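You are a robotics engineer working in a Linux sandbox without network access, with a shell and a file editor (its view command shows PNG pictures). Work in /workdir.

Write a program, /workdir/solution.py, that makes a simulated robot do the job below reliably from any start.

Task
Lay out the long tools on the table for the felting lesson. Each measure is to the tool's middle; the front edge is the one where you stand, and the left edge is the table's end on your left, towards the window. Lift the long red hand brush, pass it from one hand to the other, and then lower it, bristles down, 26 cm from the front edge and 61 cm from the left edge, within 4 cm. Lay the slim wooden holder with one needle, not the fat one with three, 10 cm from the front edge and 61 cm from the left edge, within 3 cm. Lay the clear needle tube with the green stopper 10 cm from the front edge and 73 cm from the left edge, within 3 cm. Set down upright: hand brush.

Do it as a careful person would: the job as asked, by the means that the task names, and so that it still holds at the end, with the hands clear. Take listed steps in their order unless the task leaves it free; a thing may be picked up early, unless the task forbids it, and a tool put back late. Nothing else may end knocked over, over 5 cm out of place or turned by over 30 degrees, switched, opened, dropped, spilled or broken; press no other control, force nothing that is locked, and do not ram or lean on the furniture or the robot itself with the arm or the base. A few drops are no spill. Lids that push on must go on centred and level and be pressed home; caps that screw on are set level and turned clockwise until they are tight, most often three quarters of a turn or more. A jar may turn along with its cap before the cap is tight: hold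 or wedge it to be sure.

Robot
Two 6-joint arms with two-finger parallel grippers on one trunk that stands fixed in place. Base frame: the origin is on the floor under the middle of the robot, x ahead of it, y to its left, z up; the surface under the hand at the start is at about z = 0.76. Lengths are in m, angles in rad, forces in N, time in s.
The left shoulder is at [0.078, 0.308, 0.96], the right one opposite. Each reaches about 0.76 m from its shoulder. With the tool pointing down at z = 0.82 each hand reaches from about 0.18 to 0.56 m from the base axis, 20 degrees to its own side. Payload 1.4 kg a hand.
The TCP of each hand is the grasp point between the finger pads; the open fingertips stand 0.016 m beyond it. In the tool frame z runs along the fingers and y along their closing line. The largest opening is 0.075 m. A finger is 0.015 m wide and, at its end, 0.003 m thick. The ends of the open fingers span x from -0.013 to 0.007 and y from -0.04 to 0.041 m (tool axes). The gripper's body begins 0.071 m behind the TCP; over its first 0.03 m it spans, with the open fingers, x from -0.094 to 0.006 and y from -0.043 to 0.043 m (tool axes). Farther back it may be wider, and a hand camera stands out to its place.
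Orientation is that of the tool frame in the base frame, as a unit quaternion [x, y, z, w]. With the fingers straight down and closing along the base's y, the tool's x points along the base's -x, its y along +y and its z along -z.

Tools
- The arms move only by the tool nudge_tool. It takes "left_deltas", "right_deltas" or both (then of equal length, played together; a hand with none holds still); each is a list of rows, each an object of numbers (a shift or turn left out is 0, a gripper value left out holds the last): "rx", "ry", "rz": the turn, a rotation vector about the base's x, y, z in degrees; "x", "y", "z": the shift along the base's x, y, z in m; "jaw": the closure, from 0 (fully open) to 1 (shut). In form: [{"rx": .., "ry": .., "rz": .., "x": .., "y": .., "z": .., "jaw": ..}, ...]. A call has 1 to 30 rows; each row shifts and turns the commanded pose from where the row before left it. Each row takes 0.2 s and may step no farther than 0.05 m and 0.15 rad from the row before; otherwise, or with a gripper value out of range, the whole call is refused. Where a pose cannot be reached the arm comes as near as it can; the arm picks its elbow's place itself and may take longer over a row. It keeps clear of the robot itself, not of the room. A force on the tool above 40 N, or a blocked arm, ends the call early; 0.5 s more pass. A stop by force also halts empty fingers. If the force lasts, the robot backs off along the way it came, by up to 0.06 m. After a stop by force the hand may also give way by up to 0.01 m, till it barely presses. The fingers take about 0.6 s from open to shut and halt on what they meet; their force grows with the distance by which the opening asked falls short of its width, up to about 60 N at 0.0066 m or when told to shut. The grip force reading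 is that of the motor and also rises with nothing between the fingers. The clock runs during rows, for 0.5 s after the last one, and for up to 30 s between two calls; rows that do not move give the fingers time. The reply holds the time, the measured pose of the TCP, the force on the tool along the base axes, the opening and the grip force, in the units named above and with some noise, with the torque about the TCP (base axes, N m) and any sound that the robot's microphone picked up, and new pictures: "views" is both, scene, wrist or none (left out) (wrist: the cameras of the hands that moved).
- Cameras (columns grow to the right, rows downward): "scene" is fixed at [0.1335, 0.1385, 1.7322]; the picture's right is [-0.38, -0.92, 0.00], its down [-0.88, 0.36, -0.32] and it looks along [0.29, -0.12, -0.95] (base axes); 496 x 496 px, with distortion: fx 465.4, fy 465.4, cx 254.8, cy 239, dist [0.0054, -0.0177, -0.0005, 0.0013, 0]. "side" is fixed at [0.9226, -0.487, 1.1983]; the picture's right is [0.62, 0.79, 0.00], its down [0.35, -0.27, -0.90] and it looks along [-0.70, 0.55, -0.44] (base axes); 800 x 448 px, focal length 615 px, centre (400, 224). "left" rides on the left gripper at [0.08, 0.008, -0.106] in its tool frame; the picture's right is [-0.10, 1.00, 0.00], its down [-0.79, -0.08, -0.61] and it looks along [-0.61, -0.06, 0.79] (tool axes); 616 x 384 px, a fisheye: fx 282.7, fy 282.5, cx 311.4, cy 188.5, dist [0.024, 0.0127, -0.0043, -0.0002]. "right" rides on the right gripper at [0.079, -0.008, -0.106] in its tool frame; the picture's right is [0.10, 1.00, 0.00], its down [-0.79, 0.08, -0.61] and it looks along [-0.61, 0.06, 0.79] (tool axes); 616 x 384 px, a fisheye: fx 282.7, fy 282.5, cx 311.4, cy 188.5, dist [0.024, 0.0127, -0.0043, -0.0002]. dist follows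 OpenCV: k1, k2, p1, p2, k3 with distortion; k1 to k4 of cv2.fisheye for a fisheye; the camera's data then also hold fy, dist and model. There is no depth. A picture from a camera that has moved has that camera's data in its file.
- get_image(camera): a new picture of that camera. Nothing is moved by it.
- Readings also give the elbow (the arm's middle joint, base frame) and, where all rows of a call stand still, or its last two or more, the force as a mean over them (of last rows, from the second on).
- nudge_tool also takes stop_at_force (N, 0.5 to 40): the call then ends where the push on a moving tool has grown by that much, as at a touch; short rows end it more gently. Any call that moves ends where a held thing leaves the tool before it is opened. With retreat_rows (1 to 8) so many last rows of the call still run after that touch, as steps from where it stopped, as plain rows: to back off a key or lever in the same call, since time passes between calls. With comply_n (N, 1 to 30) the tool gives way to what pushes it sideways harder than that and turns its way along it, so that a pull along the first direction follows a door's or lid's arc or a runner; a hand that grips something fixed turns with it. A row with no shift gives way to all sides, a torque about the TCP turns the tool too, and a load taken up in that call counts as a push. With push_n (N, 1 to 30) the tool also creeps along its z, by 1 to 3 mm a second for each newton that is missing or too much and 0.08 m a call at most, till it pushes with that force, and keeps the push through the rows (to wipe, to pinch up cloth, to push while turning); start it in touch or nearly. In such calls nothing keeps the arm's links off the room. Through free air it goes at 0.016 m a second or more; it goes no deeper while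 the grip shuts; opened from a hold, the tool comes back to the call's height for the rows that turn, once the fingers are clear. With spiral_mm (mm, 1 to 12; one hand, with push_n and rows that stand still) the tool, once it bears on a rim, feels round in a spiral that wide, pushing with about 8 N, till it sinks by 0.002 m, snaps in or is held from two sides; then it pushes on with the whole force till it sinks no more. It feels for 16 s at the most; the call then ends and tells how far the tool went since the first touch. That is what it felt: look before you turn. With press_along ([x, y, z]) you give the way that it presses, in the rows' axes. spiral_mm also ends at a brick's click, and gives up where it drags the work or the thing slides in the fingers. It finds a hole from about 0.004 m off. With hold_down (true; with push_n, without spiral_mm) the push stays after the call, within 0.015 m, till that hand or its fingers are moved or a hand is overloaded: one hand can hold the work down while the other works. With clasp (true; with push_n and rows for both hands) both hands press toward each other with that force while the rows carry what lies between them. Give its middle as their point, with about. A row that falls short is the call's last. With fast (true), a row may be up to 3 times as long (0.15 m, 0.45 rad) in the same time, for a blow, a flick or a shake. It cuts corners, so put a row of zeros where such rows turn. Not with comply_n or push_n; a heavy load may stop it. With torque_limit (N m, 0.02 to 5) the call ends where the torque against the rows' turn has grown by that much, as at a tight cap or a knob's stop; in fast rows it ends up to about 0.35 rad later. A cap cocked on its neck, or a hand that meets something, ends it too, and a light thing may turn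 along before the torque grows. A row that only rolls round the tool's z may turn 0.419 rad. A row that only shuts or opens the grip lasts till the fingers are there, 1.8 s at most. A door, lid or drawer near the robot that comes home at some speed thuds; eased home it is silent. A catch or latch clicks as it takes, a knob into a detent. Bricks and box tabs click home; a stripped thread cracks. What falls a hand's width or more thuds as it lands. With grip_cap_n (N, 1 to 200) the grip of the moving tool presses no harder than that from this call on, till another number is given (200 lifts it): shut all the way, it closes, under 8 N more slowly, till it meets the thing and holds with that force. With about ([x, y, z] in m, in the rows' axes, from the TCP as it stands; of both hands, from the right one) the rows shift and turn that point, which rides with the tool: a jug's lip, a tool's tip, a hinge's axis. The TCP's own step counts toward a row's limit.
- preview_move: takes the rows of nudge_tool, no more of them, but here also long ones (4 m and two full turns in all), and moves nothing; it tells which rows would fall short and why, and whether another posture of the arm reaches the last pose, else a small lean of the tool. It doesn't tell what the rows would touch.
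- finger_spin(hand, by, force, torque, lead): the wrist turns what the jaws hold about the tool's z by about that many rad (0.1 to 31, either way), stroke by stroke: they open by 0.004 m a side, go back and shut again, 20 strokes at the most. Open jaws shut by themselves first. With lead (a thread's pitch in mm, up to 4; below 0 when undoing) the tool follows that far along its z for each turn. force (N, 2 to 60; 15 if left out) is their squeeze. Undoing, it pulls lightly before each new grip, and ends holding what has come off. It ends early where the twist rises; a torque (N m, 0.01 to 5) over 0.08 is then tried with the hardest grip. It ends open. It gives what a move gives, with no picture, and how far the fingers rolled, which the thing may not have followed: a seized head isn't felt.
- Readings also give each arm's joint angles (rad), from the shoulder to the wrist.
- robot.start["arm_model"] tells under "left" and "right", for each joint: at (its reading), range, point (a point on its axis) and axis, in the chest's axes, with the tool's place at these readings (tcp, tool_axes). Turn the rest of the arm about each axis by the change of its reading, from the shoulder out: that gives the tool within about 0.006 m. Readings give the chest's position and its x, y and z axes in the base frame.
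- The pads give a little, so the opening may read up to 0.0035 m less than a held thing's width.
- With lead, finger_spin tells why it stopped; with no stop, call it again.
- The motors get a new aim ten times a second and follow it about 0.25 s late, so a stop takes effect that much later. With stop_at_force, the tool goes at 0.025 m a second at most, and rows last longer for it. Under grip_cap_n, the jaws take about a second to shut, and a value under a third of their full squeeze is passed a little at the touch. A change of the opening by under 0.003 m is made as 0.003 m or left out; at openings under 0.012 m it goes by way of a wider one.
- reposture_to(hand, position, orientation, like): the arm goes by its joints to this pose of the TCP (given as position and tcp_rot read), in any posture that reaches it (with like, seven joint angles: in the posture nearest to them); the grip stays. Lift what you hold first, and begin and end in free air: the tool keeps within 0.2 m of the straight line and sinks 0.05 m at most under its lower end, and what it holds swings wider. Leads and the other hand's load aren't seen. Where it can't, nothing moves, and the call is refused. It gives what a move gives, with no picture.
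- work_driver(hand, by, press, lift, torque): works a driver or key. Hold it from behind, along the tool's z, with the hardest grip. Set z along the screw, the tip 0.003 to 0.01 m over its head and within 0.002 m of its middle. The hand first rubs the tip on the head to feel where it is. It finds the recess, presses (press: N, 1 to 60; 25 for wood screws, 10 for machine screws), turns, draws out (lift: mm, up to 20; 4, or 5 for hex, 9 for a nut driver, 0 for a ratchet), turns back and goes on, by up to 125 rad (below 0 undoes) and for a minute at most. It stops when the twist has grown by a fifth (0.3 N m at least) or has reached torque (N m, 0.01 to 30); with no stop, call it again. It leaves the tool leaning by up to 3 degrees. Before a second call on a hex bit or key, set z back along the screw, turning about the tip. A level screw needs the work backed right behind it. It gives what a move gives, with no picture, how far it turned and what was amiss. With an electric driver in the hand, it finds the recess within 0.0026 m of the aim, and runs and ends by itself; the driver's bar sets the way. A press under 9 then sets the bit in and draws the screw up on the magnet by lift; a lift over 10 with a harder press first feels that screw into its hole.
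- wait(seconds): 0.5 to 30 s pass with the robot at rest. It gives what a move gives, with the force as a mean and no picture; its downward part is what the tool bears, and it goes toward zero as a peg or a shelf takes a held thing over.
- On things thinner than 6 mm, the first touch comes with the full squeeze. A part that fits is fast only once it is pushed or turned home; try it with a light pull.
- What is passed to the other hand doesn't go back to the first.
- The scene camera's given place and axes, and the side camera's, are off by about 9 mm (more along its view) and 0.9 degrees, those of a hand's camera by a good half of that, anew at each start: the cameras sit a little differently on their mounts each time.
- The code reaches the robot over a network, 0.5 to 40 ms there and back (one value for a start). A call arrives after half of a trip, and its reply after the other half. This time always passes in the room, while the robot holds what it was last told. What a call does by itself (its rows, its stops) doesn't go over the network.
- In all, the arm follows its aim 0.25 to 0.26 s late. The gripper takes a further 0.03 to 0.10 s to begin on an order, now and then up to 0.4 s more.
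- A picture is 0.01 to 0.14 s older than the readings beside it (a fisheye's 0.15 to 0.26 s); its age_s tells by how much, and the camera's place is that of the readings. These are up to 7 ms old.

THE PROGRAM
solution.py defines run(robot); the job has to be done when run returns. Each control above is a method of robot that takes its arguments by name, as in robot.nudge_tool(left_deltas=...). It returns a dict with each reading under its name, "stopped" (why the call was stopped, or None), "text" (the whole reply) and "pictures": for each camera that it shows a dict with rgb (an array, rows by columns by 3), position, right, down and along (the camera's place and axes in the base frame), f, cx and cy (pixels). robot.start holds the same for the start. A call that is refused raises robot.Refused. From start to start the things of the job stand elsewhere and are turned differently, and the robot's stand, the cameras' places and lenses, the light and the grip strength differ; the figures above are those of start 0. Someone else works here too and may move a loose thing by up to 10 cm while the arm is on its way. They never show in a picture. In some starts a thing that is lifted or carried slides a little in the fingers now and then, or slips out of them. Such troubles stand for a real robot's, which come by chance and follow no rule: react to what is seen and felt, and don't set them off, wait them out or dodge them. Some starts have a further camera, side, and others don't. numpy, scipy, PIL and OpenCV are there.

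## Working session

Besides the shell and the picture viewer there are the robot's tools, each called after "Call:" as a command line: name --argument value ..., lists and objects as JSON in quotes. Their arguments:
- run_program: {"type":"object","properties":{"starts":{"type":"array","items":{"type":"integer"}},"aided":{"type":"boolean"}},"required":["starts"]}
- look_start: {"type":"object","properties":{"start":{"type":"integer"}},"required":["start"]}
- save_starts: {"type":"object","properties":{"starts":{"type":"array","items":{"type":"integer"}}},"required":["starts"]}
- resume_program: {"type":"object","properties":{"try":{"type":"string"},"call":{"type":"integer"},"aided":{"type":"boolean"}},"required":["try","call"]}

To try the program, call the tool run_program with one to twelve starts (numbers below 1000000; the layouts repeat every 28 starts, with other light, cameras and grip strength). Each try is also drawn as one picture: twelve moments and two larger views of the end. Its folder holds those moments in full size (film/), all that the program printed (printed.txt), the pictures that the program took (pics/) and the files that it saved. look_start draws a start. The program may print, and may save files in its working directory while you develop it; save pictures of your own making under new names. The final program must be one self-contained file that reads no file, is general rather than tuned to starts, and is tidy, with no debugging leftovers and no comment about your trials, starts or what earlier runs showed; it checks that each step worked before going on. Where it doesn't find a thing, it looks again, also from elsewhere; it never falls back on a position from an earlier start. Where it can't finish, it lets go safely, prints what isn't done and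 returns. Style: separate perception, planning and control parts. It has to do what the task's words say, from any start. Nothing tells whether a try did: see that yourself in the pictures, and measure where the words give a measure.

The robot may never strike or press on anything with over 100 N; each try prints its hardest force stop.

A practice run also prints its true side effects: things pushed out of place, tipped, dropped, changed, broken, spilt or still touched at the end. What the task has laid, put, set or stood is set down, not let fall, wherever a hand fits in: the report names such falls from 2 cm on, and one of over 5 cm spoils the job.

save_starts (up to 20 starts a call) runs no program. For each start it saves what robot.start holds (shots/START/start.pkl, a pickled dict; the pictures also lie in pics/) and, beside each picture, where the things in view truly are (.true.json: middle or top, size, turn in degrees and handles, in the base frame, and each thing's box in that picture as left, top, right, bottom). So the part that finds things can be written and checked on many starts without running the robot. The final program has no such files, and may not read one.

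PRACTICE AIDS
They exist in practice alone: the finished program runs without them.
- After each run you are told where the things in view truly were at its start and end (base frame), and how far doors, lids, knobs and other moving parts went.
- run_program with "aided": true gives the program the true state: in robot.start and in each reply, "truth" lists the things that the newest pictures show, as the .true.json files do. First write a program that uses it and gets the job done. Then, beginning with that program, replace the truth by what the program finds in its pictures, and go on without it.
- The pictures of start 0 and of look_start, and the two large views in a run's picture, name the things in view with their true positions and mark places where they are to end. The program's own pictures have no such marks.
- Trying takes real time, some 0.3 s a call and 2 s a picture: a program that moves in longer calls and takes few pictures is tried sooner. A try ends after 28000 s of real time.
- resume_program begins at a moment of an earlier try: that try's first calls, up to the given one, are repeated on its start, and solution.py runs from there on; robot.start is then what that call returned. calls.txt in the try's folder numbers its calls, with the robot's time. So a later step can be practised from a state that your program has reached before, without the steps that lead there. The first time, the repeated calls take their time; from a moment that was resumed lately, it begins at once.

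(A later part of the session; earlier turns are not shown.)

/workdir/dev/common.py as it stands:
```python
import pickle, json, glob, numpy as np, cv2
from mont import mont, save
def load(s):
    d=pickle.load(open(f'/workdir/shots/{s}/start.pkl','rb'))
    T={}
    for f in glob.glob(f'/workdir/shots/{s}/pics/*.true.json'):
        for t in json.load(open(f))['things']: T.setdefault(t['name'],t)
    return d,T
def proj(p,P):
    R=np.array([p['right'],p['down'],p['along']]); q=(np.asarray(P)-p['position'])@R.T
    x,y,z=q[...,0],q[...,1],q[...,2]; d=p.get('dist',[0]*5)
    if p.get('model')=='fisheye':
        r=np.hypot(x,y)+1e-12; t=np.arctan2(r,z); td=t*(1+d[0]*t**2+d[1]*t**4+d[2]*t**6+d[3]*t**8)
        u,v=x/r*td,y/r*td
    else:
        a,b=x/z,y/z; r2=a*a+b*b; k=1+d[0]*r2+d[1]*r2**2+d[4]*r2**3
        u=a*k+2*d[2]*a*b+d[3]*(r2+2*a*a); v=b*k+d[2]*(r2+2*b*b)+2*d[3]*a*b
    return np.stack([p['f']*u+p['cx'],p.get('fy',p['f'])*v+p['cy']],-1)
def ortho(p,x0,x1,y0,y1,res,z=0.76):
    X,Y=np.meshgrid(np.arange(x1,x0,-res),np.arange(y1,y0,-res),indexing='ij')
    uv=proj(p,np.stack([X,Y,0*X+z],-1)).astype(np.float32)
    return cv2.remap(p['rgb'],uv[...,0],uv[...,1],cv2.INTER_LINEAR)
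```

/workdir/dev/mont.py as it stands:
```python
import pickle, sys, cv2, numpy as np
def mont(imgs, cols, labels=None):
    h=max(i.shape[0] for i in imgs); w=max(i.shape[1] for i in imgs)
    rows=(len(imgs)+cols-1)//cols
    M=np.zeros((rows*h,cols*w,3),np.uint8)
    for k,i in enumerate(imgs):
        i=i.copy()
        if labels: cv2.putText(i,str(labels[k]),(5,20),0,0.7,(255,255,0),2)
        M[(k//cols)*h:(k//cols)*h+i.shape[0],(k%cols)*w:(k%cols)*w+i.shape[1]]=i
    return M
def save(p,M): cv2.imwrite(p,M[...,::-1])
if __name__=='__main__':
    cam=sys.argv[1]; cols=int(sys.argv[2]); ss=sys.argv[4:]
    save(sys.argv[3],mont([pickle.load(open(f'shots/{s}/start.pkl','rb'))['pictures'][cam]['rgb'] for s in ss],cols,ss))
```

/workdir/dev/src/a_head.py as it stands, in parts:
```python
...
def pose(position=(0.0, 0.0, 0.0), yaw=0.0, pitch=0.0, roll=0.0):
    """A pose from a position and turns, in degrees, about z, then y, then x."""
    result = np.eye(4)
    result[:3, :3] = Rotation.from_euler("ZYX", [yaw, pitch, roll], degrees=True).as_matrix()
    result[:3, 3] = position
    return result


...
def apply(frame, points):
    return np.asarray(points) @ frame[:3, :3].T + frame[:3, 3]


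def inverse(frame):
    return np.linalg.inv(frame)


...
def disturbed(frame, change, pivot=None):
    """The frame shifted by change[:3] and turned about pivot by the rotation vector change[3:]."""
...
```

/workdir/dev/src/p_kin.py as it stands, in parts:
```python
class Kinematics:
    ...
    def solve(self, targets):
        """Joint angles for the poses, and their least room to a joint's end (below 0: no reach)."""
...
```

Call:
run_program --starts '[3,6,15,22,24,11]'

```text
start 3: the program ran to its end; ended at 19 s after 6 calls; force stops 0; side effects: none; picture: runs/004_start3/film.png
truly, at the start (base frame, m): hand brush middle [0.372, 0.111, 0.799], turned 69.0 degrees; craft table top [0.73, -0.05, 0.76], turned -90.0 degrees; slim wooden needle holder middle [0.33, -0.16, 0.766], turned 0.0 degrees; spare needle tube middle [0.426, -0.151, 0.769], turned -90.0 degrees; needle tube stopper middle [0.38, -0.151, 0.769], turned -90.0 degrees; needle peg middle [0.329, -0.204, 0.766], turned 0.0 degrees; short felting needle middle [0.33, -0.225, 0.766], turned 0.0 degrees; spare felting needle middle [0.428, -0.149, 0.764], turned -90.0 degrees; spare felting needle middle [0.428, -0.151, 0.765], turned -89.0 degrees; punch cap middle [0.589, -0.177, 0.775], turned -85.0 degrees; wooden holder handle middle [0.613, -0.149, 0.773], turned -90.0 degrees; clear needle guard middle [0.618, 0.005, 0.786], slid to -0.0 (shut 0.0, open 0.022); guard lock collar middle [0.626, -0.005, 0.786], turned to -0.0 degrees (shut 0.0, open 60.0); wooden three-needle holder middle [0.645, -0.149, 0.773], turned -90.0 degrees; seven-needle felting punch middle [0.644, -0.031, 0.786], turned 36.0 degrees; white foam block middle [0.627, -0.303, 0.77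]
truly, at the end (base frame, m): hand brush middle [0.372, 0.111, 0.799], turned 69.0 degrees; slim wooden needle holder middle [0.33, -0.16, 0.766], turned 0.0 degrees; spare needle tube middle [0.426, -0.151, 0.769], turned -90.0 degrees; spare felting needle middle [0.428, -0.151, 0.765], turned -89.0 degrees; spare felting needle middle [0.428, -0.149, 0.764], turned -90.0 degrees; needle tube stopper middle [0.38, -0.151, 0.769], turned -90.0 degrees; short felting needle middle [0.33, -0.225, 0.766], turned 0.0 degrees; needle peg middle [0.329, -0.204, 0.766], turned 0.0 degrees; punch cap middle [0.589, -0.177, 0.775], turned -85.0 degrees; wooden holder handle middle [0.613, -0.149, 0.773], turned -90.0 degrees; wooden three-needle holder middle [0.645, -0.149, 0.773], turned -90.0 degrees; leather thumb guard middle [0.659, -0.186, 0.764]; leather finger guard middle [0.688, -0.182, 0.766]; folded pipe cleaner middle [0.722, -0.244, 0.809]; seven-needle felting punch middle [0.644, -0.031, 0.786], turned 36.0 degrees; tea-stained paper sheet middle [0.696, -0.332, 0.76], its own corners [[0.547, -0.198, 0.76], [0.522, -0.431, 0.76], [0.846, -0.466, 0.76], [0.87, -0.232, 0.76]], 100% lying open
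truly, parts that move: clear needle guard slides from 0 (shut) to 22 (open) mm: -0 at the start, -0 to -0 on the way, -0 at the end; guard lock collar turns from 0 (shut) to 60 (open) degrees: -0 at the start, -0 to -0 on the way, -0 at the end; kitchen scale tare button slides from 0 (shut) to 2 (open) mm: -0 at the start, -0 to -0 on the way, -0 at the end; tool drawer slides from 0 (shut) to 300 (open) mm: 0 at the start, 0 to 0 on the way, 0 at the end

start 6: the program ran to its end; ended at 19 s after 6 calls; force stops 0; side effects: none; picture: runs/004_start6/film.png
truly, at the start (base frame, m): hand brush middle [0.467, 0.044, 0.799], turned 34.0 degrees; craft table top [0.78, -0.1, 0.76], turned -90.0 degrees; slim wooden needle holder middle [0.38, -0.21, 0.766], turned 0.0 degrees; spare needle tube middle [0.476, -0.201, 0.769], turned -90.0 degrees; needle peg middle [0.379, -0.254, 0.766], turned 0.0 degrees; needle tube stopper middle [0.43, -0.201, 0.769], turned -90.0 degrees; spare felting needle middle [0.478, -0.199, 0.764], turned -90.0 degrees; spare felting needle middle [0.478, -0.201, 0.765], turned -89.0 degrees; punch cap middle [0.639, -0.227, 0.775], turned -85.0 degrees; wooden holder handle middle [0.663, -0.199, 0.773], turned -90.0 degrees
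truly, at the end (base frame, m): hand brush middle [0.467, 0.044, 0.799], turned 34.0 degrees; craft table top [0.78, -0.1, 0.76], turned -90.0 degrees; slim wooden needle holder middle [0.38, -0.21, 0.766], turned 0.0 degrees; spare needle tube middle [0.476, -0.201, 0.769], turned -90.0 degrees; spare felting needle middle [0.478, -0.201, 0.765], turned -89.0 degrees; spare felting needle middle [0.478, -0.199, 0.764], turned -90.0 degrees; needle tube stopper middle [0.43, -0.201, 0.769], turned -90.0 degrees; needle peg middle [0.379, -0.254, 0.766], turned 0.0 degrees; short felting needle middle [0.38, -0.275, 0.766], turned 0.0 degrees; punch cap middle [0.639, -0.227, 0.775], turned -85.0 degrees; wooden holder handle middle [0.663, -0.199, 0.773], turned -90.0 degrees; wooden three-needle holder middle [0.695, -0.199, 0.773], turned -90.0 degrees; leather thumb guard middle [0.709, -0.237, 0.764]; white foam block middle [0.677, -0.353, 0.77]; holder needle middle [0.73, -0.198, 0.778], turned -90.0 degrees; holder needle middle [0.73, -0.203, 0.771], turned -90.0 degrees
truly, parts that move: kitchen scale tare button slides from 0 (shut) to 2 (open) mm: -0 at the start, -0 to -0 on the way, -0 at the end; notions drawer slides from 0 (shut) to 300 (open) mm: 0 at the start, 0 to 0 on the way, 0 at the end; tool drawer slides from 0 (shut) to 300 (open) mm: 0 at the start, 0 to 0 on the way, 0 at the end; clear needle guard slides from 0 (shut) to 22 (open) mm: -0 at the start, -0 to -0 on the way, -0 at the end; guard lock collar turns from 0 (shut) to 60 (open) degrees: -0 at the start, -0 to -0 on the way, -0 at the end

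start 15: the program ran to its end; ended at 19 s after 6 calls; force stops 0; side effects: none; picture: runs/004_start15/film.png
truly, at the start (base frame, m): hand brush middle [0.313, 0.306, 0.799], turned -125.0 degrees; craft table top [0.73, -0.1, 0.76], turned -90.0 degrees; slim wooden needle holder middle [0.33, -0.21, 0.766], turned 0.0 degrees; spare needle tube middle [0.426, -0.201, 0.769], turned -90.0 degrees; needle tube stopper middle [0.38, -0.201, 0.769], turned -90.0 degrees; needle peg middle [0.329, -0.254, 0.766], turned 0.0 degrees; spare felting needle middle [0.428, -0.199, 0.764], turned -90.0 degrees; spare felting needle middle [0.428, -0.201, 0.765], turned -89.0 degrees; punch cap middle [0.589, -0.227, 0.775], turned -85.0 degrees; wooden holder handle middle [0.613, -0.199, 0.773], turned -90.0 degrees; clear needle guard middle [0.618, -0.045, 0.786], slid to -0.0 (shut 0.0, open 0.022); guard lock collar middle [0.626, -0.055, 0.786], turned to -0.0 degrees (shut 0.0, open 60.0); seven-needle felting punch middle [0.644, -0.081, 0.786], turned 36.0 degrees; wooden three-needle holder middle [0.645, -0.199, 0.773], turned -90.0 degrees; yellow wool tuft middle [0.621, 0.33, 0.769]; lilac wool tuft middle [0.567, 0.4, 0.771]
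truly, at the end (base frame, m): hand brush middle [0.313, 0.306, 0.799], turned -125.0 degrees; craft table top [0.73, -0.1, 0.76], turned -90.0 degrees; slim wooden needle holder middle [0.33, -0.21, 0.766], turned 0.0 degrees; spare needle tube middle [0.426, -0.201, 0.769], turned -90.0 degrees; spare felting needle middle [0.428, -0.201, 0.765], turned -89.0 degrees; spare felting needle middle [0.428, -0.199, 0.764], turned -90.0 degrees; needle tube stopper middle [0.38, -0.201, 0.769], turned -90.0 degrees; punch cap middle [0.589, -0.227, 0.775], turned -85.0 degrees; needle peg middle [0.329, -0.254, 0.766], turned 0.0 degrees; short felting needle middle [0.33, -0.275, 0.766], turned 0.0 degrees; wooden holder handle middle [0.613, -0.199, 0.773], turned -90.0 degrees; wooden three-needle holder middle [0.645, -0.199, 0.773], turned -90.0 degrees; leather thumb guard middle [0.659, -0.236, 0.764]; holder needle middle [0.68, -0.198, 0.778], turned -90.0 degrees; holder needle middle [0.68, -0.203, 0.771], turned -90.0 degrees; holder needle middle [0.68, -0.195, 0.771], turned -90.0 degrees
truly, parts that move: clear needle guard slides from 0 (shut) to 22 (open) mm: -0 at the start, -0 to -0 on the way, -0 at the end; guard lock collar turns from 0 (shut) to 60 (open) degrees: -0 at the start, -0 to -0 on the way, -0 at the end; kitchen scale tare button slides from 0 (shut) to 2 (open) mm: -0 at the start, -0 to -0 on the way, -0 at the end

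start 22: the program ran to its end; ended at 18 s after 6 calls; force stops 0; side effects: none; picture: runs/004_start22/film.png
truly, at the start (base frame, m): hand brush middle [0.501, 0.068, 0.799], turned -112.0 degrees; craft table top [0.78, -0.15, 0.76], turned -90.0 degrees; slim wooden needle holder middle [0.38, -0.26, 0.766], turned 0.0 degrees; spare needle tube middle [0.476, -0.251, 0.769], turned -90.0 degrees; needle peg middle [0.379, -0.304, 0.766], turned 0.0 degrees; short felting needle middle [0.38, -0.325, 0.766], turned 0.0 degrees; needle tube stopper middle [0.43, -0.251, 0.769], turned -90.0 degrees; spare felting needle middle [0.478, -0.249, 0.764], turned -90.0 degrees; spare felting needle middle [0.478, -0.251, 0.765], turned -89.0 degrees; kitchen scale tare button middle [0.614, 0.435, 0.779], slid to -0.0 (shut 0.0, open 0.002); lilac wool tuft middle [0.617, 0.35, 0.771]; tool drawer middle [0.499, 0.27, 0.664], slid to 0.0 (shut 0.0, open 0.3); punch cap middle [0.639, -0.277, 0.775], turned -85.0 degrees; wooden holder handle middle [0.663, -0.249, 0.773], turned -90.0 degrees; clear needle guard middle [0.668, -0.095, 0.786], slid to -0.0 (shut 0.0, open 0.022); guard lock collar middle [0.676, -0.105, 0.786], turned to -0.0 degrees (shut 0.0, open 60.0)
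truly, at the end (base frame, m): hand brush middle [0.501, 0.068, 0.799], turned -112.0 degrees; craft table top [0.78, -0.15, 0.76], turned -90.0 degrees; slim wooden needle holder middle [0.38, -0.26, 0.766], turned 0.0 degrees; spare needle tube middle [0.476, -0.251, 0.769], turned -90.0 degrees; spare felting needle middle [0.478, -0.249, 0.764], turned -90.0 degrees; spare felting needle middle [0.478, -0.251, 0.765], turned -89.0 degrees; needle tube stopper middle [0.43, -0.251, 0.769], turned -90.0 degrees; needle peg middle [0.379, -0.304, 0.766], turned 0.0 degrees; short felting needle middle [0.38, -0.325, 0.766], turned 0.0 degrees; punch cap middle [0.639, -0.277, 0.775], turned -85.0 degrees; wooden holder handle middle [0.663, -0.249, 0.773], turned -90.0 degrees; clear needle guard middle [0.668, -0.095, 0.786], slid to -0.0 (shut 0.0, open 0.022); wooden three-needle holder middle [0.695, -0.249, 0.773], turned -90.0 degrees; guard lock collar middle [0.676, -0.105, 0.786], turned to -0.0 degrees (shut 0.0, open 60.0); seven-needle felting punch middle [0.694, -0.131, 0.786], turned 36.0 degrees; leather thumb guard middle [0.709, -0.287, 0.764]
truly, parts that move: kitchen scale tare button slides from 0 (shut) to 2 (open) mm: -0 at the start, -0 to -0 on the way, -0 at the end; tool drawer slides from 0 (shut) to 300 (open) mm: 0 at the start, 0 to 0 on the way, 0 at the end; clear needle guard slides from 0 (shut) to 22 (open) mm: -0 at the start, -0 to -0 on the way, -0 at the end; guard lock collar turns from 0 (shut) to 60 (open) degrees: -0 at the start, -0 to -0 on the way, -0 at the end; notions drawer slides from 0 (shut) to 300 (open) mm: 0 at the start, 0 to 0 on the way, 0 at the end

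start 24: the program ran to its end; ended at 18 s after 6 calls; force stops 0; side effects: none; picture: runs/004_start24/film.png
truly, at the start (base frame, m): hand brush middle [0.444, 0.082, 0.799], turned 146.0 degrees; craft table top [0.78, -0.1, 0.76], turned -90.0 degrees; slim wooden needle holder middle [0.38, -0.21, 0.766], turned 0.0 degrees; spare needle tube middle [0.476, -0.201, 0.769], turned -90.0 degrees; needle peg middle [0.379, -0.254, 0.766], turned 0.0 degrees; short felting needle middle [0.38, -0.275, 0.766], turned 0.0 degrees; needle tube stopper middle [0.43, -0.201, 0.769], turned -90.0 degrees; spare felting needle middle [0.478, -0.201, 0.765], turned -89.0 degrees; spare felting needle middle [0.478, -0.199, 0.764], turned -90.0 degrees; punch cap middle [0.639, -0.227, 0.775], turned -85.0 degrees; wooden holder handle middle [0.663, -0.199, 0.773], turned -90.0 degrees; kitchen scale tare button middle [0.614, 0.485, 0.779], slid to -0.0 (shut 0.0, open 0.002); lilac wool tuft middle [0.617, 0.4, 0.771]; wooden three-needle holder middle [0.695, -0.199, 0.773], turned -90.0 degrees; tool drawer middle [0.499, 0.32, 0.664], slid to 0.0 (shut 0.0, open 0.3); white foam block middle [0.677, -0.353, 0.77]
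truly, at the end (base frame, m): hand brush middle [0.444, 0.082, 0.799], turned 146.0 degrees; craft table top [0.78, -0.1, 0.76], turned -90.0 degrees; slim wooden needle holder middle [0.38, -0.21, 0.766], turned 0.0 degrees; spare needle tube middle [0.476, -0.201, 0.769], turned -90.0 degrees; spare felting needle middle [0.478, -0.201, 0.765], turned -89.0 degrees; spare felting needle middle [0.478, -0.199, 0.764], turned -90.0 degrees; needle tube stopper middle [0.43, -0.201, 0.769], turned -90.0 degrees; needle peg middle [0.379, -0.254, 0.766], turned 0.0 degrees; short felting needle middle [0.38, -0.275, 0.766], turned 0.0 degrees; punch cap middle [0.639, -0.227, 0.775], turned -85.0 degrees; wooden holder handle middle [0.663, -0.199, 0.773], turned -90.0 degrees; wooden three-needle holder middle [0.695, -0.199, 0.773], turned -90.0 degrees; leather thumb guard middle [0.709, -0.237, 0.764]; guard lock collar middle [0.676, -0.055, 0.786], turned to -0.0 degrees (shut 0.0, open 60.0); clear needle guard middle [0.668, -0.045, 0.786], slid to -0.0 (shut 0.0, open 0.022); seven-needle felting punch middle [0.694, -0.081, 0.786], turned 36.0 degrees
truly, parts that move: kitchen scale tare button slides from 0 (shut) to 2 (open) mm: -0 at the start, -0 to -0 on the way, -0 at the end; tool drawer slides from 0 (shut) to 300 (open) mm: 0 at the start, 0 to 0 on the way, 0 at the end; notions drawer slides from 0 (shut) to 300 (open) mm: 0 at the start, 0 to 0 on the way, 0 at the end; clear needle guard slides from 0 (shut) to 22 (open) mm: -0 at the start, -0 to -0 on the way, -0 at the end; guard lock collar turns from 0 (shut) to 60 (open) degrees: -0 at the start, -0 to -0 on the way, -0 at the end

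start 11: the program ran to its end; ended at 18 s after 6 calls; force stops 0; side effects: none; picture: runs/004_start11/film.png
truly, at the start (base frame, m): hand brush middle [0.525, 0.206, 0.799], turned -54.0 degrees; craft table top [0.83, -0.15, 0.76], turned -90.0 degrees; slim wooden needle holder middle [0.43, -0.26, 0.766], turned 0.0 degrees; spare needle tube middle [0.526, -0.251, 0.769], turned -90.0 degrees; needle peg middle [0.429, -0.304, 0.766], turned 0.0 degrees; short felting needle middle [0.43, -0.325, 0.766], turned 0.0 degrees; needle tube stopper middle [0.48, -0.251, 0.769], turned -90.0 degrees; spare felting needle middle [0.528, -0.249, 0.764], turned -90.0 degrees; spare felting needle middle [0.528, -0.251, 0.765], turned -89.0 degrees; punch cap middle [0.689, -0.277, 0.775], turned -85.0 degrees; wooden holder handle middle [0.713, -0.249, 0.773], turned -90.0 degrees; kitchen scale tare button middle [0.664, 0.435, 0.779], slid to -0.0 (shut 0.0, open 0.002)
truly, at the end (base frame, m): hand brush middle [0.525, 0.206, 0.799], turned -54.0 degrees; craft table top [0.83, -0.15, 0.76], turned -90.0 degrees; slim wooden needle holder middle [0.43, -0.26, 0.766], turned 0.0 degrees; spare needle tube middle [0.526, -0.251, 0.769], turned -90.0 degrees; needle tube stopper middle [0.48, -0.251, 0.769], turned -90.0 degrees; spare felting needle middle [0.528, -0.249, 0.764], turned -90.0 degrees; spare felting needle middle [0.528, -0.251, 0.765], turned -89.0 degrees; needle peg middle [0.429, -0.304, 0.766], turned 0.0 degrees; short felting needle middle [0.43, -0.325, 0.766], turned 0.0 degrees; punch cap middle [0.689, -0.277, 0.775], turned -85.0 degrees; wooden holder handle middle [0.713, -0.249, 0.773], turned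 -90.0 degrees; clear needle guard middle [0.718, -0.095, 0.786], slid to -0.0 (shut 0.0, open 0.022); guard lock collar middle [0.726, -0.105, 0.786], turned to -0.0 degrees (shut 0.0, open 60.0); wooden three-needle holder middle [0.745, -0.249, 0.773], turned -90.0 degrees; seven-needle felting punch middle [0.744, -0.131, 0.786], turned 36.0 degrees; tool drawer middle [0.549, 0.27, 0.664], slid to 0.0 (shut 0.0, open 0.3)
truly, parts that move: kitchen scale tare button slides from 0 (shut) to 2 (open) mm: -0 at the start, -0 to -0 on the way, -0 at the end; clear needle guard slides from 0 (shut) to 22 (open) mm: -0 at the start, -0 to -0 on the way, -0 at the end; guard lock collar turns from 0 (shut) to 60 (open) degrees: -0 at the start, -0 to -0 on the way, -0 at the end; tool drawer slides from 0 (shut) to 300 (open) mm: 0 at the start, 0 to 0 on the way, 0 at the end
```

```bash
cd /workdir/dev; cat > src/b_view.py <<'E'
# ======================================================================================
# Perception: pictures and the map of the table
# ======================================================================================

CELL = 0.0015
FIXED_CAMERA_DOUBT = np.array([0.008] * 3 + [np.radians(0.9)] * 3)
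HAND_DOUBT = np.array([0.005] * 3 + [np.radians(3.0)] * 3)


def blur(image, sigma):
    return cv2.GaussianBlur(np.asarray(image, np.float32), (0, 0), sigma)


def masked_blur(image, mask, sigma):
    """The local mean of an image over the pixels of a mask."""
    mask = mask.astype(np.float32)
    mask = mask[..., None] * np.ones(image.shape[2], np.float32) if image.ndim == 3 else mask
    return blur(image * mask, sigma) / (blur(mask, sigma) + 1e-4)


def grown(mask, cells):
    disc = cv2.getStructuringElement(cv2.MORPH_ELLIPSE, (2 * cells + 1,) * 2)
    return cv2.dilate(mask.astype(np.uint8), disc) > 0


def shrunk(mask, cells):
    return ~grown(~mask, cells)


def sample(image, pixels):
    """The image's values at a 2-D array of pixels; 0 outside of it."""
    return cv2.remap(np.asarray(image, np.float32), pixels.astype(np.float32), None,
                     cv2.INTER_LINEAR)


class View:
    """A picture, with its lens and with the error of the pose that was read for it."""

    def __init__(self, picture, read_tool=None, mount_shift=np.zeros(3)):
        self.rgb = np.asarray(picture["rgb"], np.float32)
        self.focal = np.array([picture["f"], picture.get("fy", picture["f"])], float)
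        self.middle = np.array([picture["cx"], picture["cy"]], float)
        self.dist = np.array(picture.get("dist", np.zeros(5)), float)
        self.fisheye = picture.get("model") == "fisheye"
        self.read_camera = pose(picture["position"])
        axes = np.array([picture["right"], picture["down"], picture["along"]]).T
        self.read_camera[:3, :3] = Rotation.from_matrix(axes).as_matrix()
        self.read_tool = read_tool
        self.on_hand = read_tool is not None
        if self.on_hand:
            self.read_camera[:3, 3] += read_tool[:3, :3] @ mount_shift
        self.pivot = (read_tool if self.on_hand else self.read_camera)[:3, 3]
        self.doubt = HAND_DOUBT if self.on_hand else FIXED_CAMERA_DOUBT
        self.error = np.zeros(6)
        self.registered = False
        self.colours = Colours(self)

    def camera(self, error=None):
        return disturbed(self.read_camera, self.error if error is None else error, self.pivot)

    def tool(self):
        return disturbed(self.read_tool, self.error)

    def project(self, points):
        x, y, z = np.moveaxis(apply(inverse(self.camera()), points), -1, 0)
        return self.pixels_of(x, y, z)

    def pixels_of(self, x, y, z):
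        """The pixels of points given in the camera's axes."""
        if self.fisheye:
            radius = np.hypot(x, y) + 1e-12
            angle = np.minimum(np.arctan2(radius, z), 1.5)
            scale = angle * np.polyval([*self.dist[::-1], 1.0], angle * angle) / radius
            u, v = x * scale, y * scale
        else:
            k1, k2, p1, p2, k3 = self.dist
            a, b = (np.clip(c / np.maximum(z, 1e-6), -1.2, 1.2) for c in (x, y))
            square = a * a + b * b
            scale = np.polyval([k3, k2, k1, 1.0], square)
            u = a * scale + 2 * p1 * a * b + p2 * (square + 2 * a * a)
            v = b * scale + 2 * p2 * a * b + p1 * (square + 2 * b * b)
        return np.stack([u, v], -1) * self.focal + self.middle

    def rays(self, pixels):
        """The unit rays of pixels, in the camera's axes."""
        flat = ((np.reshape(pixels, (-1, 1, 2)) - self.middle) / self.focal).astype(np.float64)
        undistort = cv2.fisheye.undistortPoints if self.fisheye else cv2.undistortPoints
        rays = np.column_stack([undistort(flat, np.eye(3), self.dist)[:, 0], np.ones(len(flat))])
        return rays / np.linalg.norm(rays, axis=1, keepdims=True)

    def rays_to(self, points):
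        rays = apply(inverse(self.camera()), points)
        return rays / np.linalg.norm(rays, axis=-1, keepdims=True)

    def on_plane(self, rays, height=TABLE_Z, error=None):
        """Where rays meet a level plane."""
        camera = self.camera(error)
        rays = rays @ camera[:3, :3].T
        reach = (height - camera[2, 3]) / np.minimum(rays[:, 2], -1e-3)
        return camera[:3, 3] + rays * reach[:, None]


class Colours:
    """A picture's pixels sorted by colour, reckoned from the colour of the table's wood."""

    def __init__(self, view):
        logs = np.log(blur(view.rgb, 0.6) + 6.0)
        self.light = np.log(view.rgb.mean(2) + 6.0)
        redness, yellowness = logs[..., 0] - logs[..., 1], logs[..., 1] - logs[..., 2]
        rows, columns = np.mgrid[0:view.rgb.shape[0], 0:view.rgb.shape[1]]
        off_axis = np.hypot(columns - view.middle[0], rows - view.middle[1]) / view.focal[0]
        self.inside = off_axis < 1.08
        warm = (self.inside & (redness > 0.05) & (redness < 0.5) & (redness + yellowness > 0.17)
                & (self.light > np.log(60.0)))
        warm = warm if warm.sum() > 500 else self.inside
        bright = warm & (self.light >= np.median(self.light[warm]))
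        self.redness = redness - np.median(redness[bright])
        self.yellowness = yellowness - np.median(yellowness[bright])
        self.brightness = logs.mean(2) - np.median(logs.mean(2)[bright])
        self.red = self.inside & (self.redness > 0.38) & (self.yellowness < 0.5 * self.redness - 0.15)
        self.green = self.inside & (self.redness < -0.4) & (self.yellowness > -0.05) & (self.brightness > -1.6)
        self.dark = (self.brightness < -0.75) & (self.redness < 0.2) & (self.yellowness < 0.08)
        wood = ((np.abs(self.redness) < 0.14) & (np.abs(self.yellowness) < 0.15)
                & (self.redness + self.yellowness > -0.2) & (self.brightness > -0.95) & self.inside)
        self.wood = shrunk(blur(wood, 1.5) > 0.6, 2) & ~grown(self.red | self.dark, 3)


class Grid:
    """Square cells on a level plane: rows run along x, columns along y."""

    def __init__(self, low, high, cell=CELL):
        self.low, self.cell = np.array(low, float), cell
        self.shape = tuple(np.round((np.array(high) - low) / cell).astype(int))

    def points(self, height=TABLE_Z):
        cells = np.moveaxis(np.indices(self.shape), 0, -1)
        return self.place(cells, height)

    def place(self, cells, height=TABLE_Z):
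        flat = self.low + np.asarray(cells) * self.cell
        return np.concatenate([flat, np.full(flat.shape[:-1] + (1,), height)], -1)


class Plan:
    """A picture redrawn as seen from straight above, on a grid at some height."""

    def __init__(self, view, grid, height=TABLE_Z):
        self.pixels = view.project(grid.points(height)).astype(np.float32)
        along_x, along_y = np.gradient(self.pixels, axis=(0, 1))
        area = np.abs(along_x[..., 0] * along_y[..., 1] - along_x[..., 1] * along_y[..., 0])
        self.finest = np.sqrt(np.maximum((along_x ** 2).sum(-1), (along_y ** 2).sum(-1))) + 1e-6
        self.sharpness = area / self.finest / grid.cell / 1000.0  # pixels per mm, at the worst
        self.seen = sample(view.colours.inside, self.pixels) > 0.99

    def draw(self, image):
        """The image on the grid, smoothed where a cell covers several pixels."""
        share = np.clip((self.finest - 1.2) / 2.0, 0.0, 1.0)
        share = share[..., None] if image.ndim == 3 else share
        return (1 - share) * sample(image, self.pixels) + share * sample(blur(image, 1.4), self.pixels)


class Grain:
    """The wood grain of the table with even contrast, and how well each cell of it is known."""

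    def __init__(self, pattern, weight):
        self.pattern, self.weight = pattern.astype(np.float32), weight.astype(np.float32)

    @classmethod
    def of(cls, view, grid, on_table):
        plan = Plan(view, grid)
        known = (sample(view.colours.wood, plan.pixels) > 0.99) & (plan.sharpness > 0.22) & on_table
        light = plan.draw(view.colours.light)
        band = masked_blur(light, known, 0.9) - masked_blur(light, known, 5.0)
        band = np.clip(band / (np.sqrt(masked_blur(band * band, known, 10.0)) + 0.004), -2.5, 2.5)
        return cls(band * known, known * np.minimum(plan.sharpness, 0.9) ** 2)

    def match(self, other, reach, half=20, limit=140):
        """Patches of this grain found in another: their cells, shifts and weighting matrices."""
        mine, theirs = (self.weight > 0).astype(np.float32), (other.weight > 0).astype(np.float32)
        share = cv2.blur(mine * theirs, (2 * half + 1,) * 2)
        share[:half], share[-half:], share[:, :half], share[:, -half:] = 0, 0, 0, 0
        stride = max(12, int(np.sqrt((share > 0.6).sum() / limit)))
        pattern, known = np.pad(other.pattern, reach), np.pad(theirs, reach)
        cells, shifts, weights = [], [], []
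        for row, column in np.argwhere(share[::stride, ::stride] > 0.6) * stride:
            patch = np.s_[row - half:row + half + 1, column - half:column + half + 1]
            window = np.s_[row - half:row + half + 2 * reach + 1,
                           column - half:column + half + 2 * reach + 1]
            peak = correlation_peak(self.pattern[patch], mine[patch], pattern[window], known[window])
            if peak is not None:
                cells.append((row, column))
                shifts.append(peak[0] - reach)
                weights.append(peak[1])
        return np.reshape(cells, (-1, 2)), np.reshape(shifts, (-1, 2)), np.reshape(weights, (-1, 2, 2))


def correlation_peak(patch, patch_known, window, window_known):
    """Where a patch fits best in a window, and a matrix that weighs misses of that place."""
    def slide(big, small):
        return cv2.matchTemplate(big, small, cv2.TM_CCORR)

    energy = slide(window * window, patch_known) * slide(window_known, patch * patch)
    score = slide(window, patch) / np.sqrt(np.maximum(energy, (0.35 * patch.size) ** 2))
    row, column = np.unravel_index(np.argmax(score), score.shape)
    top = score[row, column]
    if top < 0.4 or not (0 < row < score.shape[0] - 1 and 0 < column < score.shape[1] - 1):
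        return None
    near = score[row - 1:row + 2, column - 1:column + 2].astype(float)
    slope = np.array([near[2, 1] - near[0, 1], near[1, 2] - near[1, 0]]) / 2
    twist = (near[0, 2] + near[2, 0] - near[0, 0] - near[2, 2]) / 4
    bend = np.array([[2 * top - near[0, 1] - near[2, 1], twist],
                     [twist, 2 * top - near[1, 0] - near[1, 2]]])
    sizes, ways = np.linalg.eigh(bend)
    if sizes[0] <= 1e-4:
        return None
    spread = np.hypot(0.25, 0.15 * np.sqrt(max(1.0 - top, 0.05) / sizes)) * CELL
    offset = np.clip(np.linalg.solve(bend, slope), -1.0, 1.0)
    return np.array([row, column]) + offset, ways.T / spread[:, None]

E
cat > src/c_map.py <<'E'
class TableMap:
    """The table's grain and edges, pieced together from pictures; it registers further ones."""

    def __init__(self):
        self.grid = Grid((0.12, -0.70), (0.90, 0.90))
        self.on_table = np.ones(self.grid.shape, bool)
        self.total = np.zeros(self.grid.shape, np.float32)
        self.weight = np.zeros(self.grid.shape, np.float32)
        self.random = np.random.default_rng(0)

    def grain_of(self, view):
        return Grain.of(view, self.grid, self.on_table)

    def add(self, view, share=1.0):
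        grain = self.grain_of(view)
        self.total += share * grain.pattern * grain.weight
        self.weight += share * grain.weight

    def build(self, views):
        """Registers the views with the first and with each other; returns those that fit."""
        placed, waiting = views[:1], list(views[1:])
        self.redraw(placed)
        for view in waiting * 2:
            if not view.registered and self.register(view, looseness=(5.0, 1.3)):
                self.add(view)
                placed.append(view)
        for _ in range(2 if len(placed) > 1 else 0):
            self.adjust(placed)
        self.redraw(placed)
        return placed

    def redraw(self, views):
        self.total[:], self.weight[:] = 0.0, 0.0
        for view in views:
            view.registered = True
            self.add(view)

    def register(self, view, looseness=(1.5, 1.0)):
        """Finds the error of a view's pose; tells whether enough of the grain agrees with it."""
        doubt = view.doubt * np.repeat(looseness, 3)
        known = Grain(self.total / np.maximum(self.weight, 1e-6), self.weight)
        guess = view.error
        for reach, tolerance in ((50, 0.005), (8, 0.003), (4, 0.002)):
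            cells, shifts, weights = self.grain_of(view).match(known, reach)
            if len(cells) < 8:
                break
            rays = view.rays_to(self.grid.place(cells))
            targets = self.grid.place(cells + shifts)

            def misses(error):
                return (view.on_plane(rays, error=error) - targets)[:, :2]

            start, agree = self.consensus(misses, view.error, doubt, tolerance)
            if agree.sum() < 8:
                break
            view.error = least_squares(
                lambda error: np.concatenate([weighted(weights, misses(error))[agree].ravel(),
                                              error / doubt]),
                start, loss="soft_l1", x_scale=doubt).x
            view.support = (agree.sum(), len(agree))
        else:
            view.registered = agree.mean() > 0.45 and np.abs(view.error / doubt).max() < 4.0
        if not view.registered:
            view.error = guess
        return view.registered

    def consensus(self, misses, error, doubt, tolerance):
        """The pose error on which most matches agree, and which matches these are."""
        now = misses(error)
        rates = np.stack([(misses(error + step) - now) / 0.01 for step in 0.01 * np.diag(doubt)], -1)
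        picks = self.random.integers(len(now), size=(1500, 3))
        picked = rates[picks].reshape(-1, 6, 6) / 0.002
        wanted = -now[picks].reshape(-1, 6, 1) / 0.002
        across = picked.transpose(0, 2, 1)
        steps = np.linalg.solve(across @ picked + np.eye(6), across @ wanted)[..., 0]
        left = np.linalg.norm(now + np.einsum("nij,kj->kni", rates, steps), axis=2)
        best = np.argmax(np.maximum(1.0 - (left / (1.5 * tolerance)) ** 2, 0.0).sum(1))
        return error + steps[best] * doubt, left[best] < 1.5 * tolerance

    def adjust(self, views):
        """Spreads the errors over all views, so that their readings together fix the frame."""
        grains = [self.grain_of(view) for view in views]
        ties = []
        for i, j in itertools.combinations(range(len(views)), 2):
            cells, shifts, weights = grains[i].match(grains[j], 4, limit=70)
            if len(cells) >= 6:
                ties.append((i, views[i].rays_to(self.grid.place(cells)),
                             j, views[j].rays_to(self.grid.place(cells + shifts)), weights))
        doubts = np.array([view.doubt for view in views])

        def residuals(scaled):
            errors = scaled.reshape(-1, 6) * doubts
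            parts = [scaled]
            for i, rays_i, j, rays_j, weights in ties:
                miss = weighted(weights, views[i].on_plane(rays_i, error=errors[i])[:, :2]
                                - views[j].on_plane(rays_j, error=errors[j])[:, :2])
                parts.append((0.5 * miss / (1.0 + (miss ** 2).sum(1, keepdims=True) / 4) ** 0.35).ravel())
            return np.concatenate(parts)

        start = np.array([view.error for view in views]) / doubts
        best = least_squares(residuals, start.ravel(), max_nfev=25).x.reshape(-1, 6)
        for view, error in zip(views, best * doubts):
            view.error = error


def weighted(weights, misses):
    return np.einsum("nij,nj->ni", weights, misses)

E
cat > lib.py <<'E'
import glob, time
from common import *
STRETCH_RESERVE=0
for f in sorted(glob.glob('/workdir/dev/src/*.py')): exec(compile(open(f).read(),f,'exec'))
np.set_printoptions(precision=3,suppress=True,linewidth=200)
def rd(r,h):
    P=pose(r[h+'_position']); P[:3,:3]=Rotation.from_quat(r[h+'_tcp_rot']).as_matrix(); return P
def mkview(r,c): return View(r['pictures'][c], rd(r,c) if c in HANDS else None)
def fmt(e): return f"{np.round(e[:3]*1000,1)} {np.round(np.degrees(e[3:]),1)}"
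def top(im): return np.ascontiguousarray(im[::-1,::-1])
E
cat > t4.py <<'E'
from lib import *
import sys
ims=[]
for s in sys.argv[1:]:
    L=pickle.load(open(f'../runs/004_start{s}/log.pkl','rb'))
    t=time.time()
    V=[mkview(L[1][2],'scene')]+[mkview(L[i][2],h) for i in (3,2,1) for h in HANDS]
    M=TableMap(); P=M.build(V); print('start',s,len(P),time.time()-t)
    for v in V: print('  ',v.pivot,fmt(v.error),getattr(v,'support',None),v.registered)
    for i in (4,5,6):
        for h in HANDS:
            t=time.time(); v=mkview(L[i][2],h); ok=M.register(v); print('   >',h,v.pivot,fmt(v.error),getattr(v,'support',None),ok,round(time.time()-t,1))
    g=np.clip(128+50*M.total/np.maximum(M.weight,1e-6),0,255).astype(np.uint8)
    ims.append(top(np.dstack([g]*3)))
    pickle.dump([v.error for v in V],open(f'err{s}.pkl','wb'))
save('m1.png',mont(ims[:2],1))
E
python3 t4.py 3 6
```

```text
start 3 7 10.662970781326294
   [ 0.958 -0.482  1.659] [-2.5 14.4 -8.1] [-0.4 -0.6 -0.6] None True
   [0.358 0.219 1.019] [ 1.2  0.5 -2.9] [ 0.3 -2.3 -1.4] (np.int64(145), 148) True
   [ 0.28  -0.063  1.   ] [ 1.5 -8.8 -4.8] [-1.   0.3  2. ] (np.int64(137), 140) True
   [0.389 0.539 1.001] [ 1.3  5.4 -3.6] [ 1.6 -1.4 -1.7] (np.int64(142), 143) True
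   [ 0.409 -0.219  1.   ] [-1.4 -7.2 -4. ] [-0.4  0.6  2. ] (np.int64(146), 147) True
   [0.266 0.459 0.999] [ 0.3  6.9 -4.5] [ 1.4 -1.7 -1.7] (np.int64(122), 131) True
   [ 0.268 -0.399  1.   ] [-1.9 -2.3 -4.7] [0.7 0.3 2.2] (np.int64(152), 153) True
   > left [0.379 0.102 0.932] [ 4.4 -3.1 -3.3] [-0.2 -2.9 -1.1] (np.int64(133), 140) True 0.7
   > right [ 0.379 -0.102  0.931] [10.3 -1.  -4.2] [-0.6 -0.4  2. ] (np.int64(141), 143) True 0.7
   > left [0.48  0.249 0.911] [ 4.  -0.4 -2. ] [ 0.9 -2.5 -1.4] (np.int64(137), 138) True 0.7
   > right [ 0.381 -0.22   0.843] [ 9.2  0.4 -4.1] [-0.3  0.2  2.2] (np.int64(145), 148) True 0.7
   > left [0.361 0.25  0.908] [ 1.7 -0.5 -2.4] [ 0.2 -1.6 -1.4] (np.int64(137), 139) True 0.7
   > right [ 0.459 -0.219  0.833] [-1.2 -6.8 -4.1] [-0.6  0.7  2.2] (np.int64(143), 143) True 0.7
start 6 7 10.807051420211792
   [ 0.636 -0.097  1.632] [1.9 2.9 6.6] [ 1.  -0.8 -0.2] None True
   [0.358 0.218 1.019] [-2.3  9.   0.8] [ 2.7  3.2 -0.1] (np.int64(129), 135) True
   [ 0.28  -0.061  1.002] [ 1.7 -4.5 -2.4] [-1.9  1.8  1.9] (np.int64(121), 122) True
   [0.391 0.54  1.004] [ 0.3 -7.8  0.9] [-1.4  4.  -0.3] (np.int64(145), 146) True
   [ 0.408 -0.223  1.001] [-1.8 -0.2 -2. ] [-0.6  2.2  1.9] (np.int64(146), 147) True
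   [0.269 0.46  1.   ] [ 1.2 -4.7  3.8] [-0.8  4.  -0.6] (np.int64(107), 112) True
   [ 0.268 -0.4    0.997] [ 0.1  7.  -1.3] [1.1 1.6 2.1] (np.int64(105), 106) True
   > left [0.38  0.103 0.931] [ 3.2 16.6 -3.6] [3.6 2.6 0.1] (np.int64(95), 107) True 0.7
   > right [ 0.379 -0.103  0.93 ] [ 3.8 -0.6 -3.6] [-1.2  0.6  1.9] (np.int64(115), 119) True 0.7
   > left [0.48  0.245 0.909] [-2.5  5.8 -3.3] [ 1.8  3.9 -0.1] (np.int64(127), 129) True 0.7
   > right [ 0.381 -0.219  0.844] [ 3.1  2.5 -1.5] [-0.4  1.1  2. ] (np.int64(126), 137) True 0.7
   > left [0.36  0.249 0.907] [0.2 5.4 0.4] [ 2.8  3.2 -0.2] (np.int64(136), 139) True 0.7
   > right [ 0.46  -0.219  0.833] [-1.7  0.1 -2.4] [-0.8  2.3  2.1] (np.int64(137), 137) True 0.8
```

View /workdir/dev/m1.png

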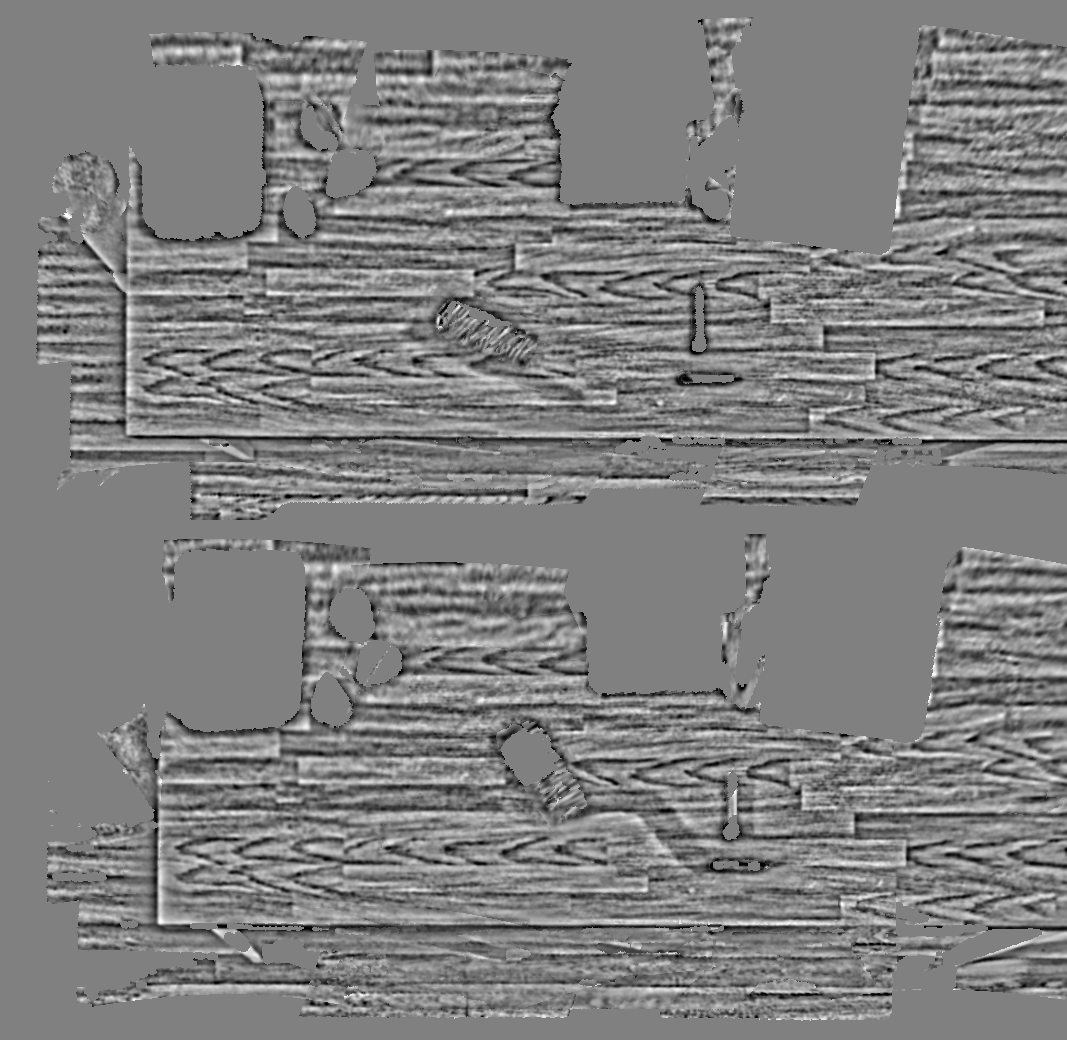

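```bash
cd /workdir/dev; python3 t4.py 15 22 24 11 | grep -v '^  ' ; cat > t5.py <<'E'
from lib import *
rows=[]
for s in [3,6,15,22,24,11]:
    d,T=load(s); c=T['craft table']['top']
    L=pickle.load(open(f'../runs/004_start{s}/log.pkl','rb'))
    V=[mkview(L[1][2],'scene')]+[mkview(L[i][2],h) for i in (3,2,1) for h in HANDS]
    for v,e in zip(V,pickle.load(open(f'err{s}.pkl','rb'))): v.error=e
    fx,ly=c[0]-0.49,c[1]+0.76
    ims=[]
    for k in [0,1,2,5,6]:
        v=V[k]; y=[0.1,0.25,-0.1,0,0,ly-0.11,-0.4][k]
        g=Grid((fx-0.08,y-0.12),(fx+0.1,y+0.16),0.001); o=Plan(v,g).draw(v.rgb).astype(np.uint8)
        o[80,::6]=(0,255,255); 
        if k==5: o[::6,230]=(0,255,255)
        ims.append(top(o))
    v=V[3]; g=Grid((fx+0.08,ly-0.08),(fx+0.26,ly+0.08),0.001); o=Plan(v,g).draw(v.rgb).astype(np.uint8); o[::6,80]=(0,255,255); ims.append(top(o))
    rows.append(np.hstack(ims))
save('m1.png',np.vstack(rows))
E
python3 t5.py
```

```text
start 15 7 11.093000888824463
start 22 7 11.072054624557495
start 24 7 10.79131269454956
start 11 7 10.148242950439453
```

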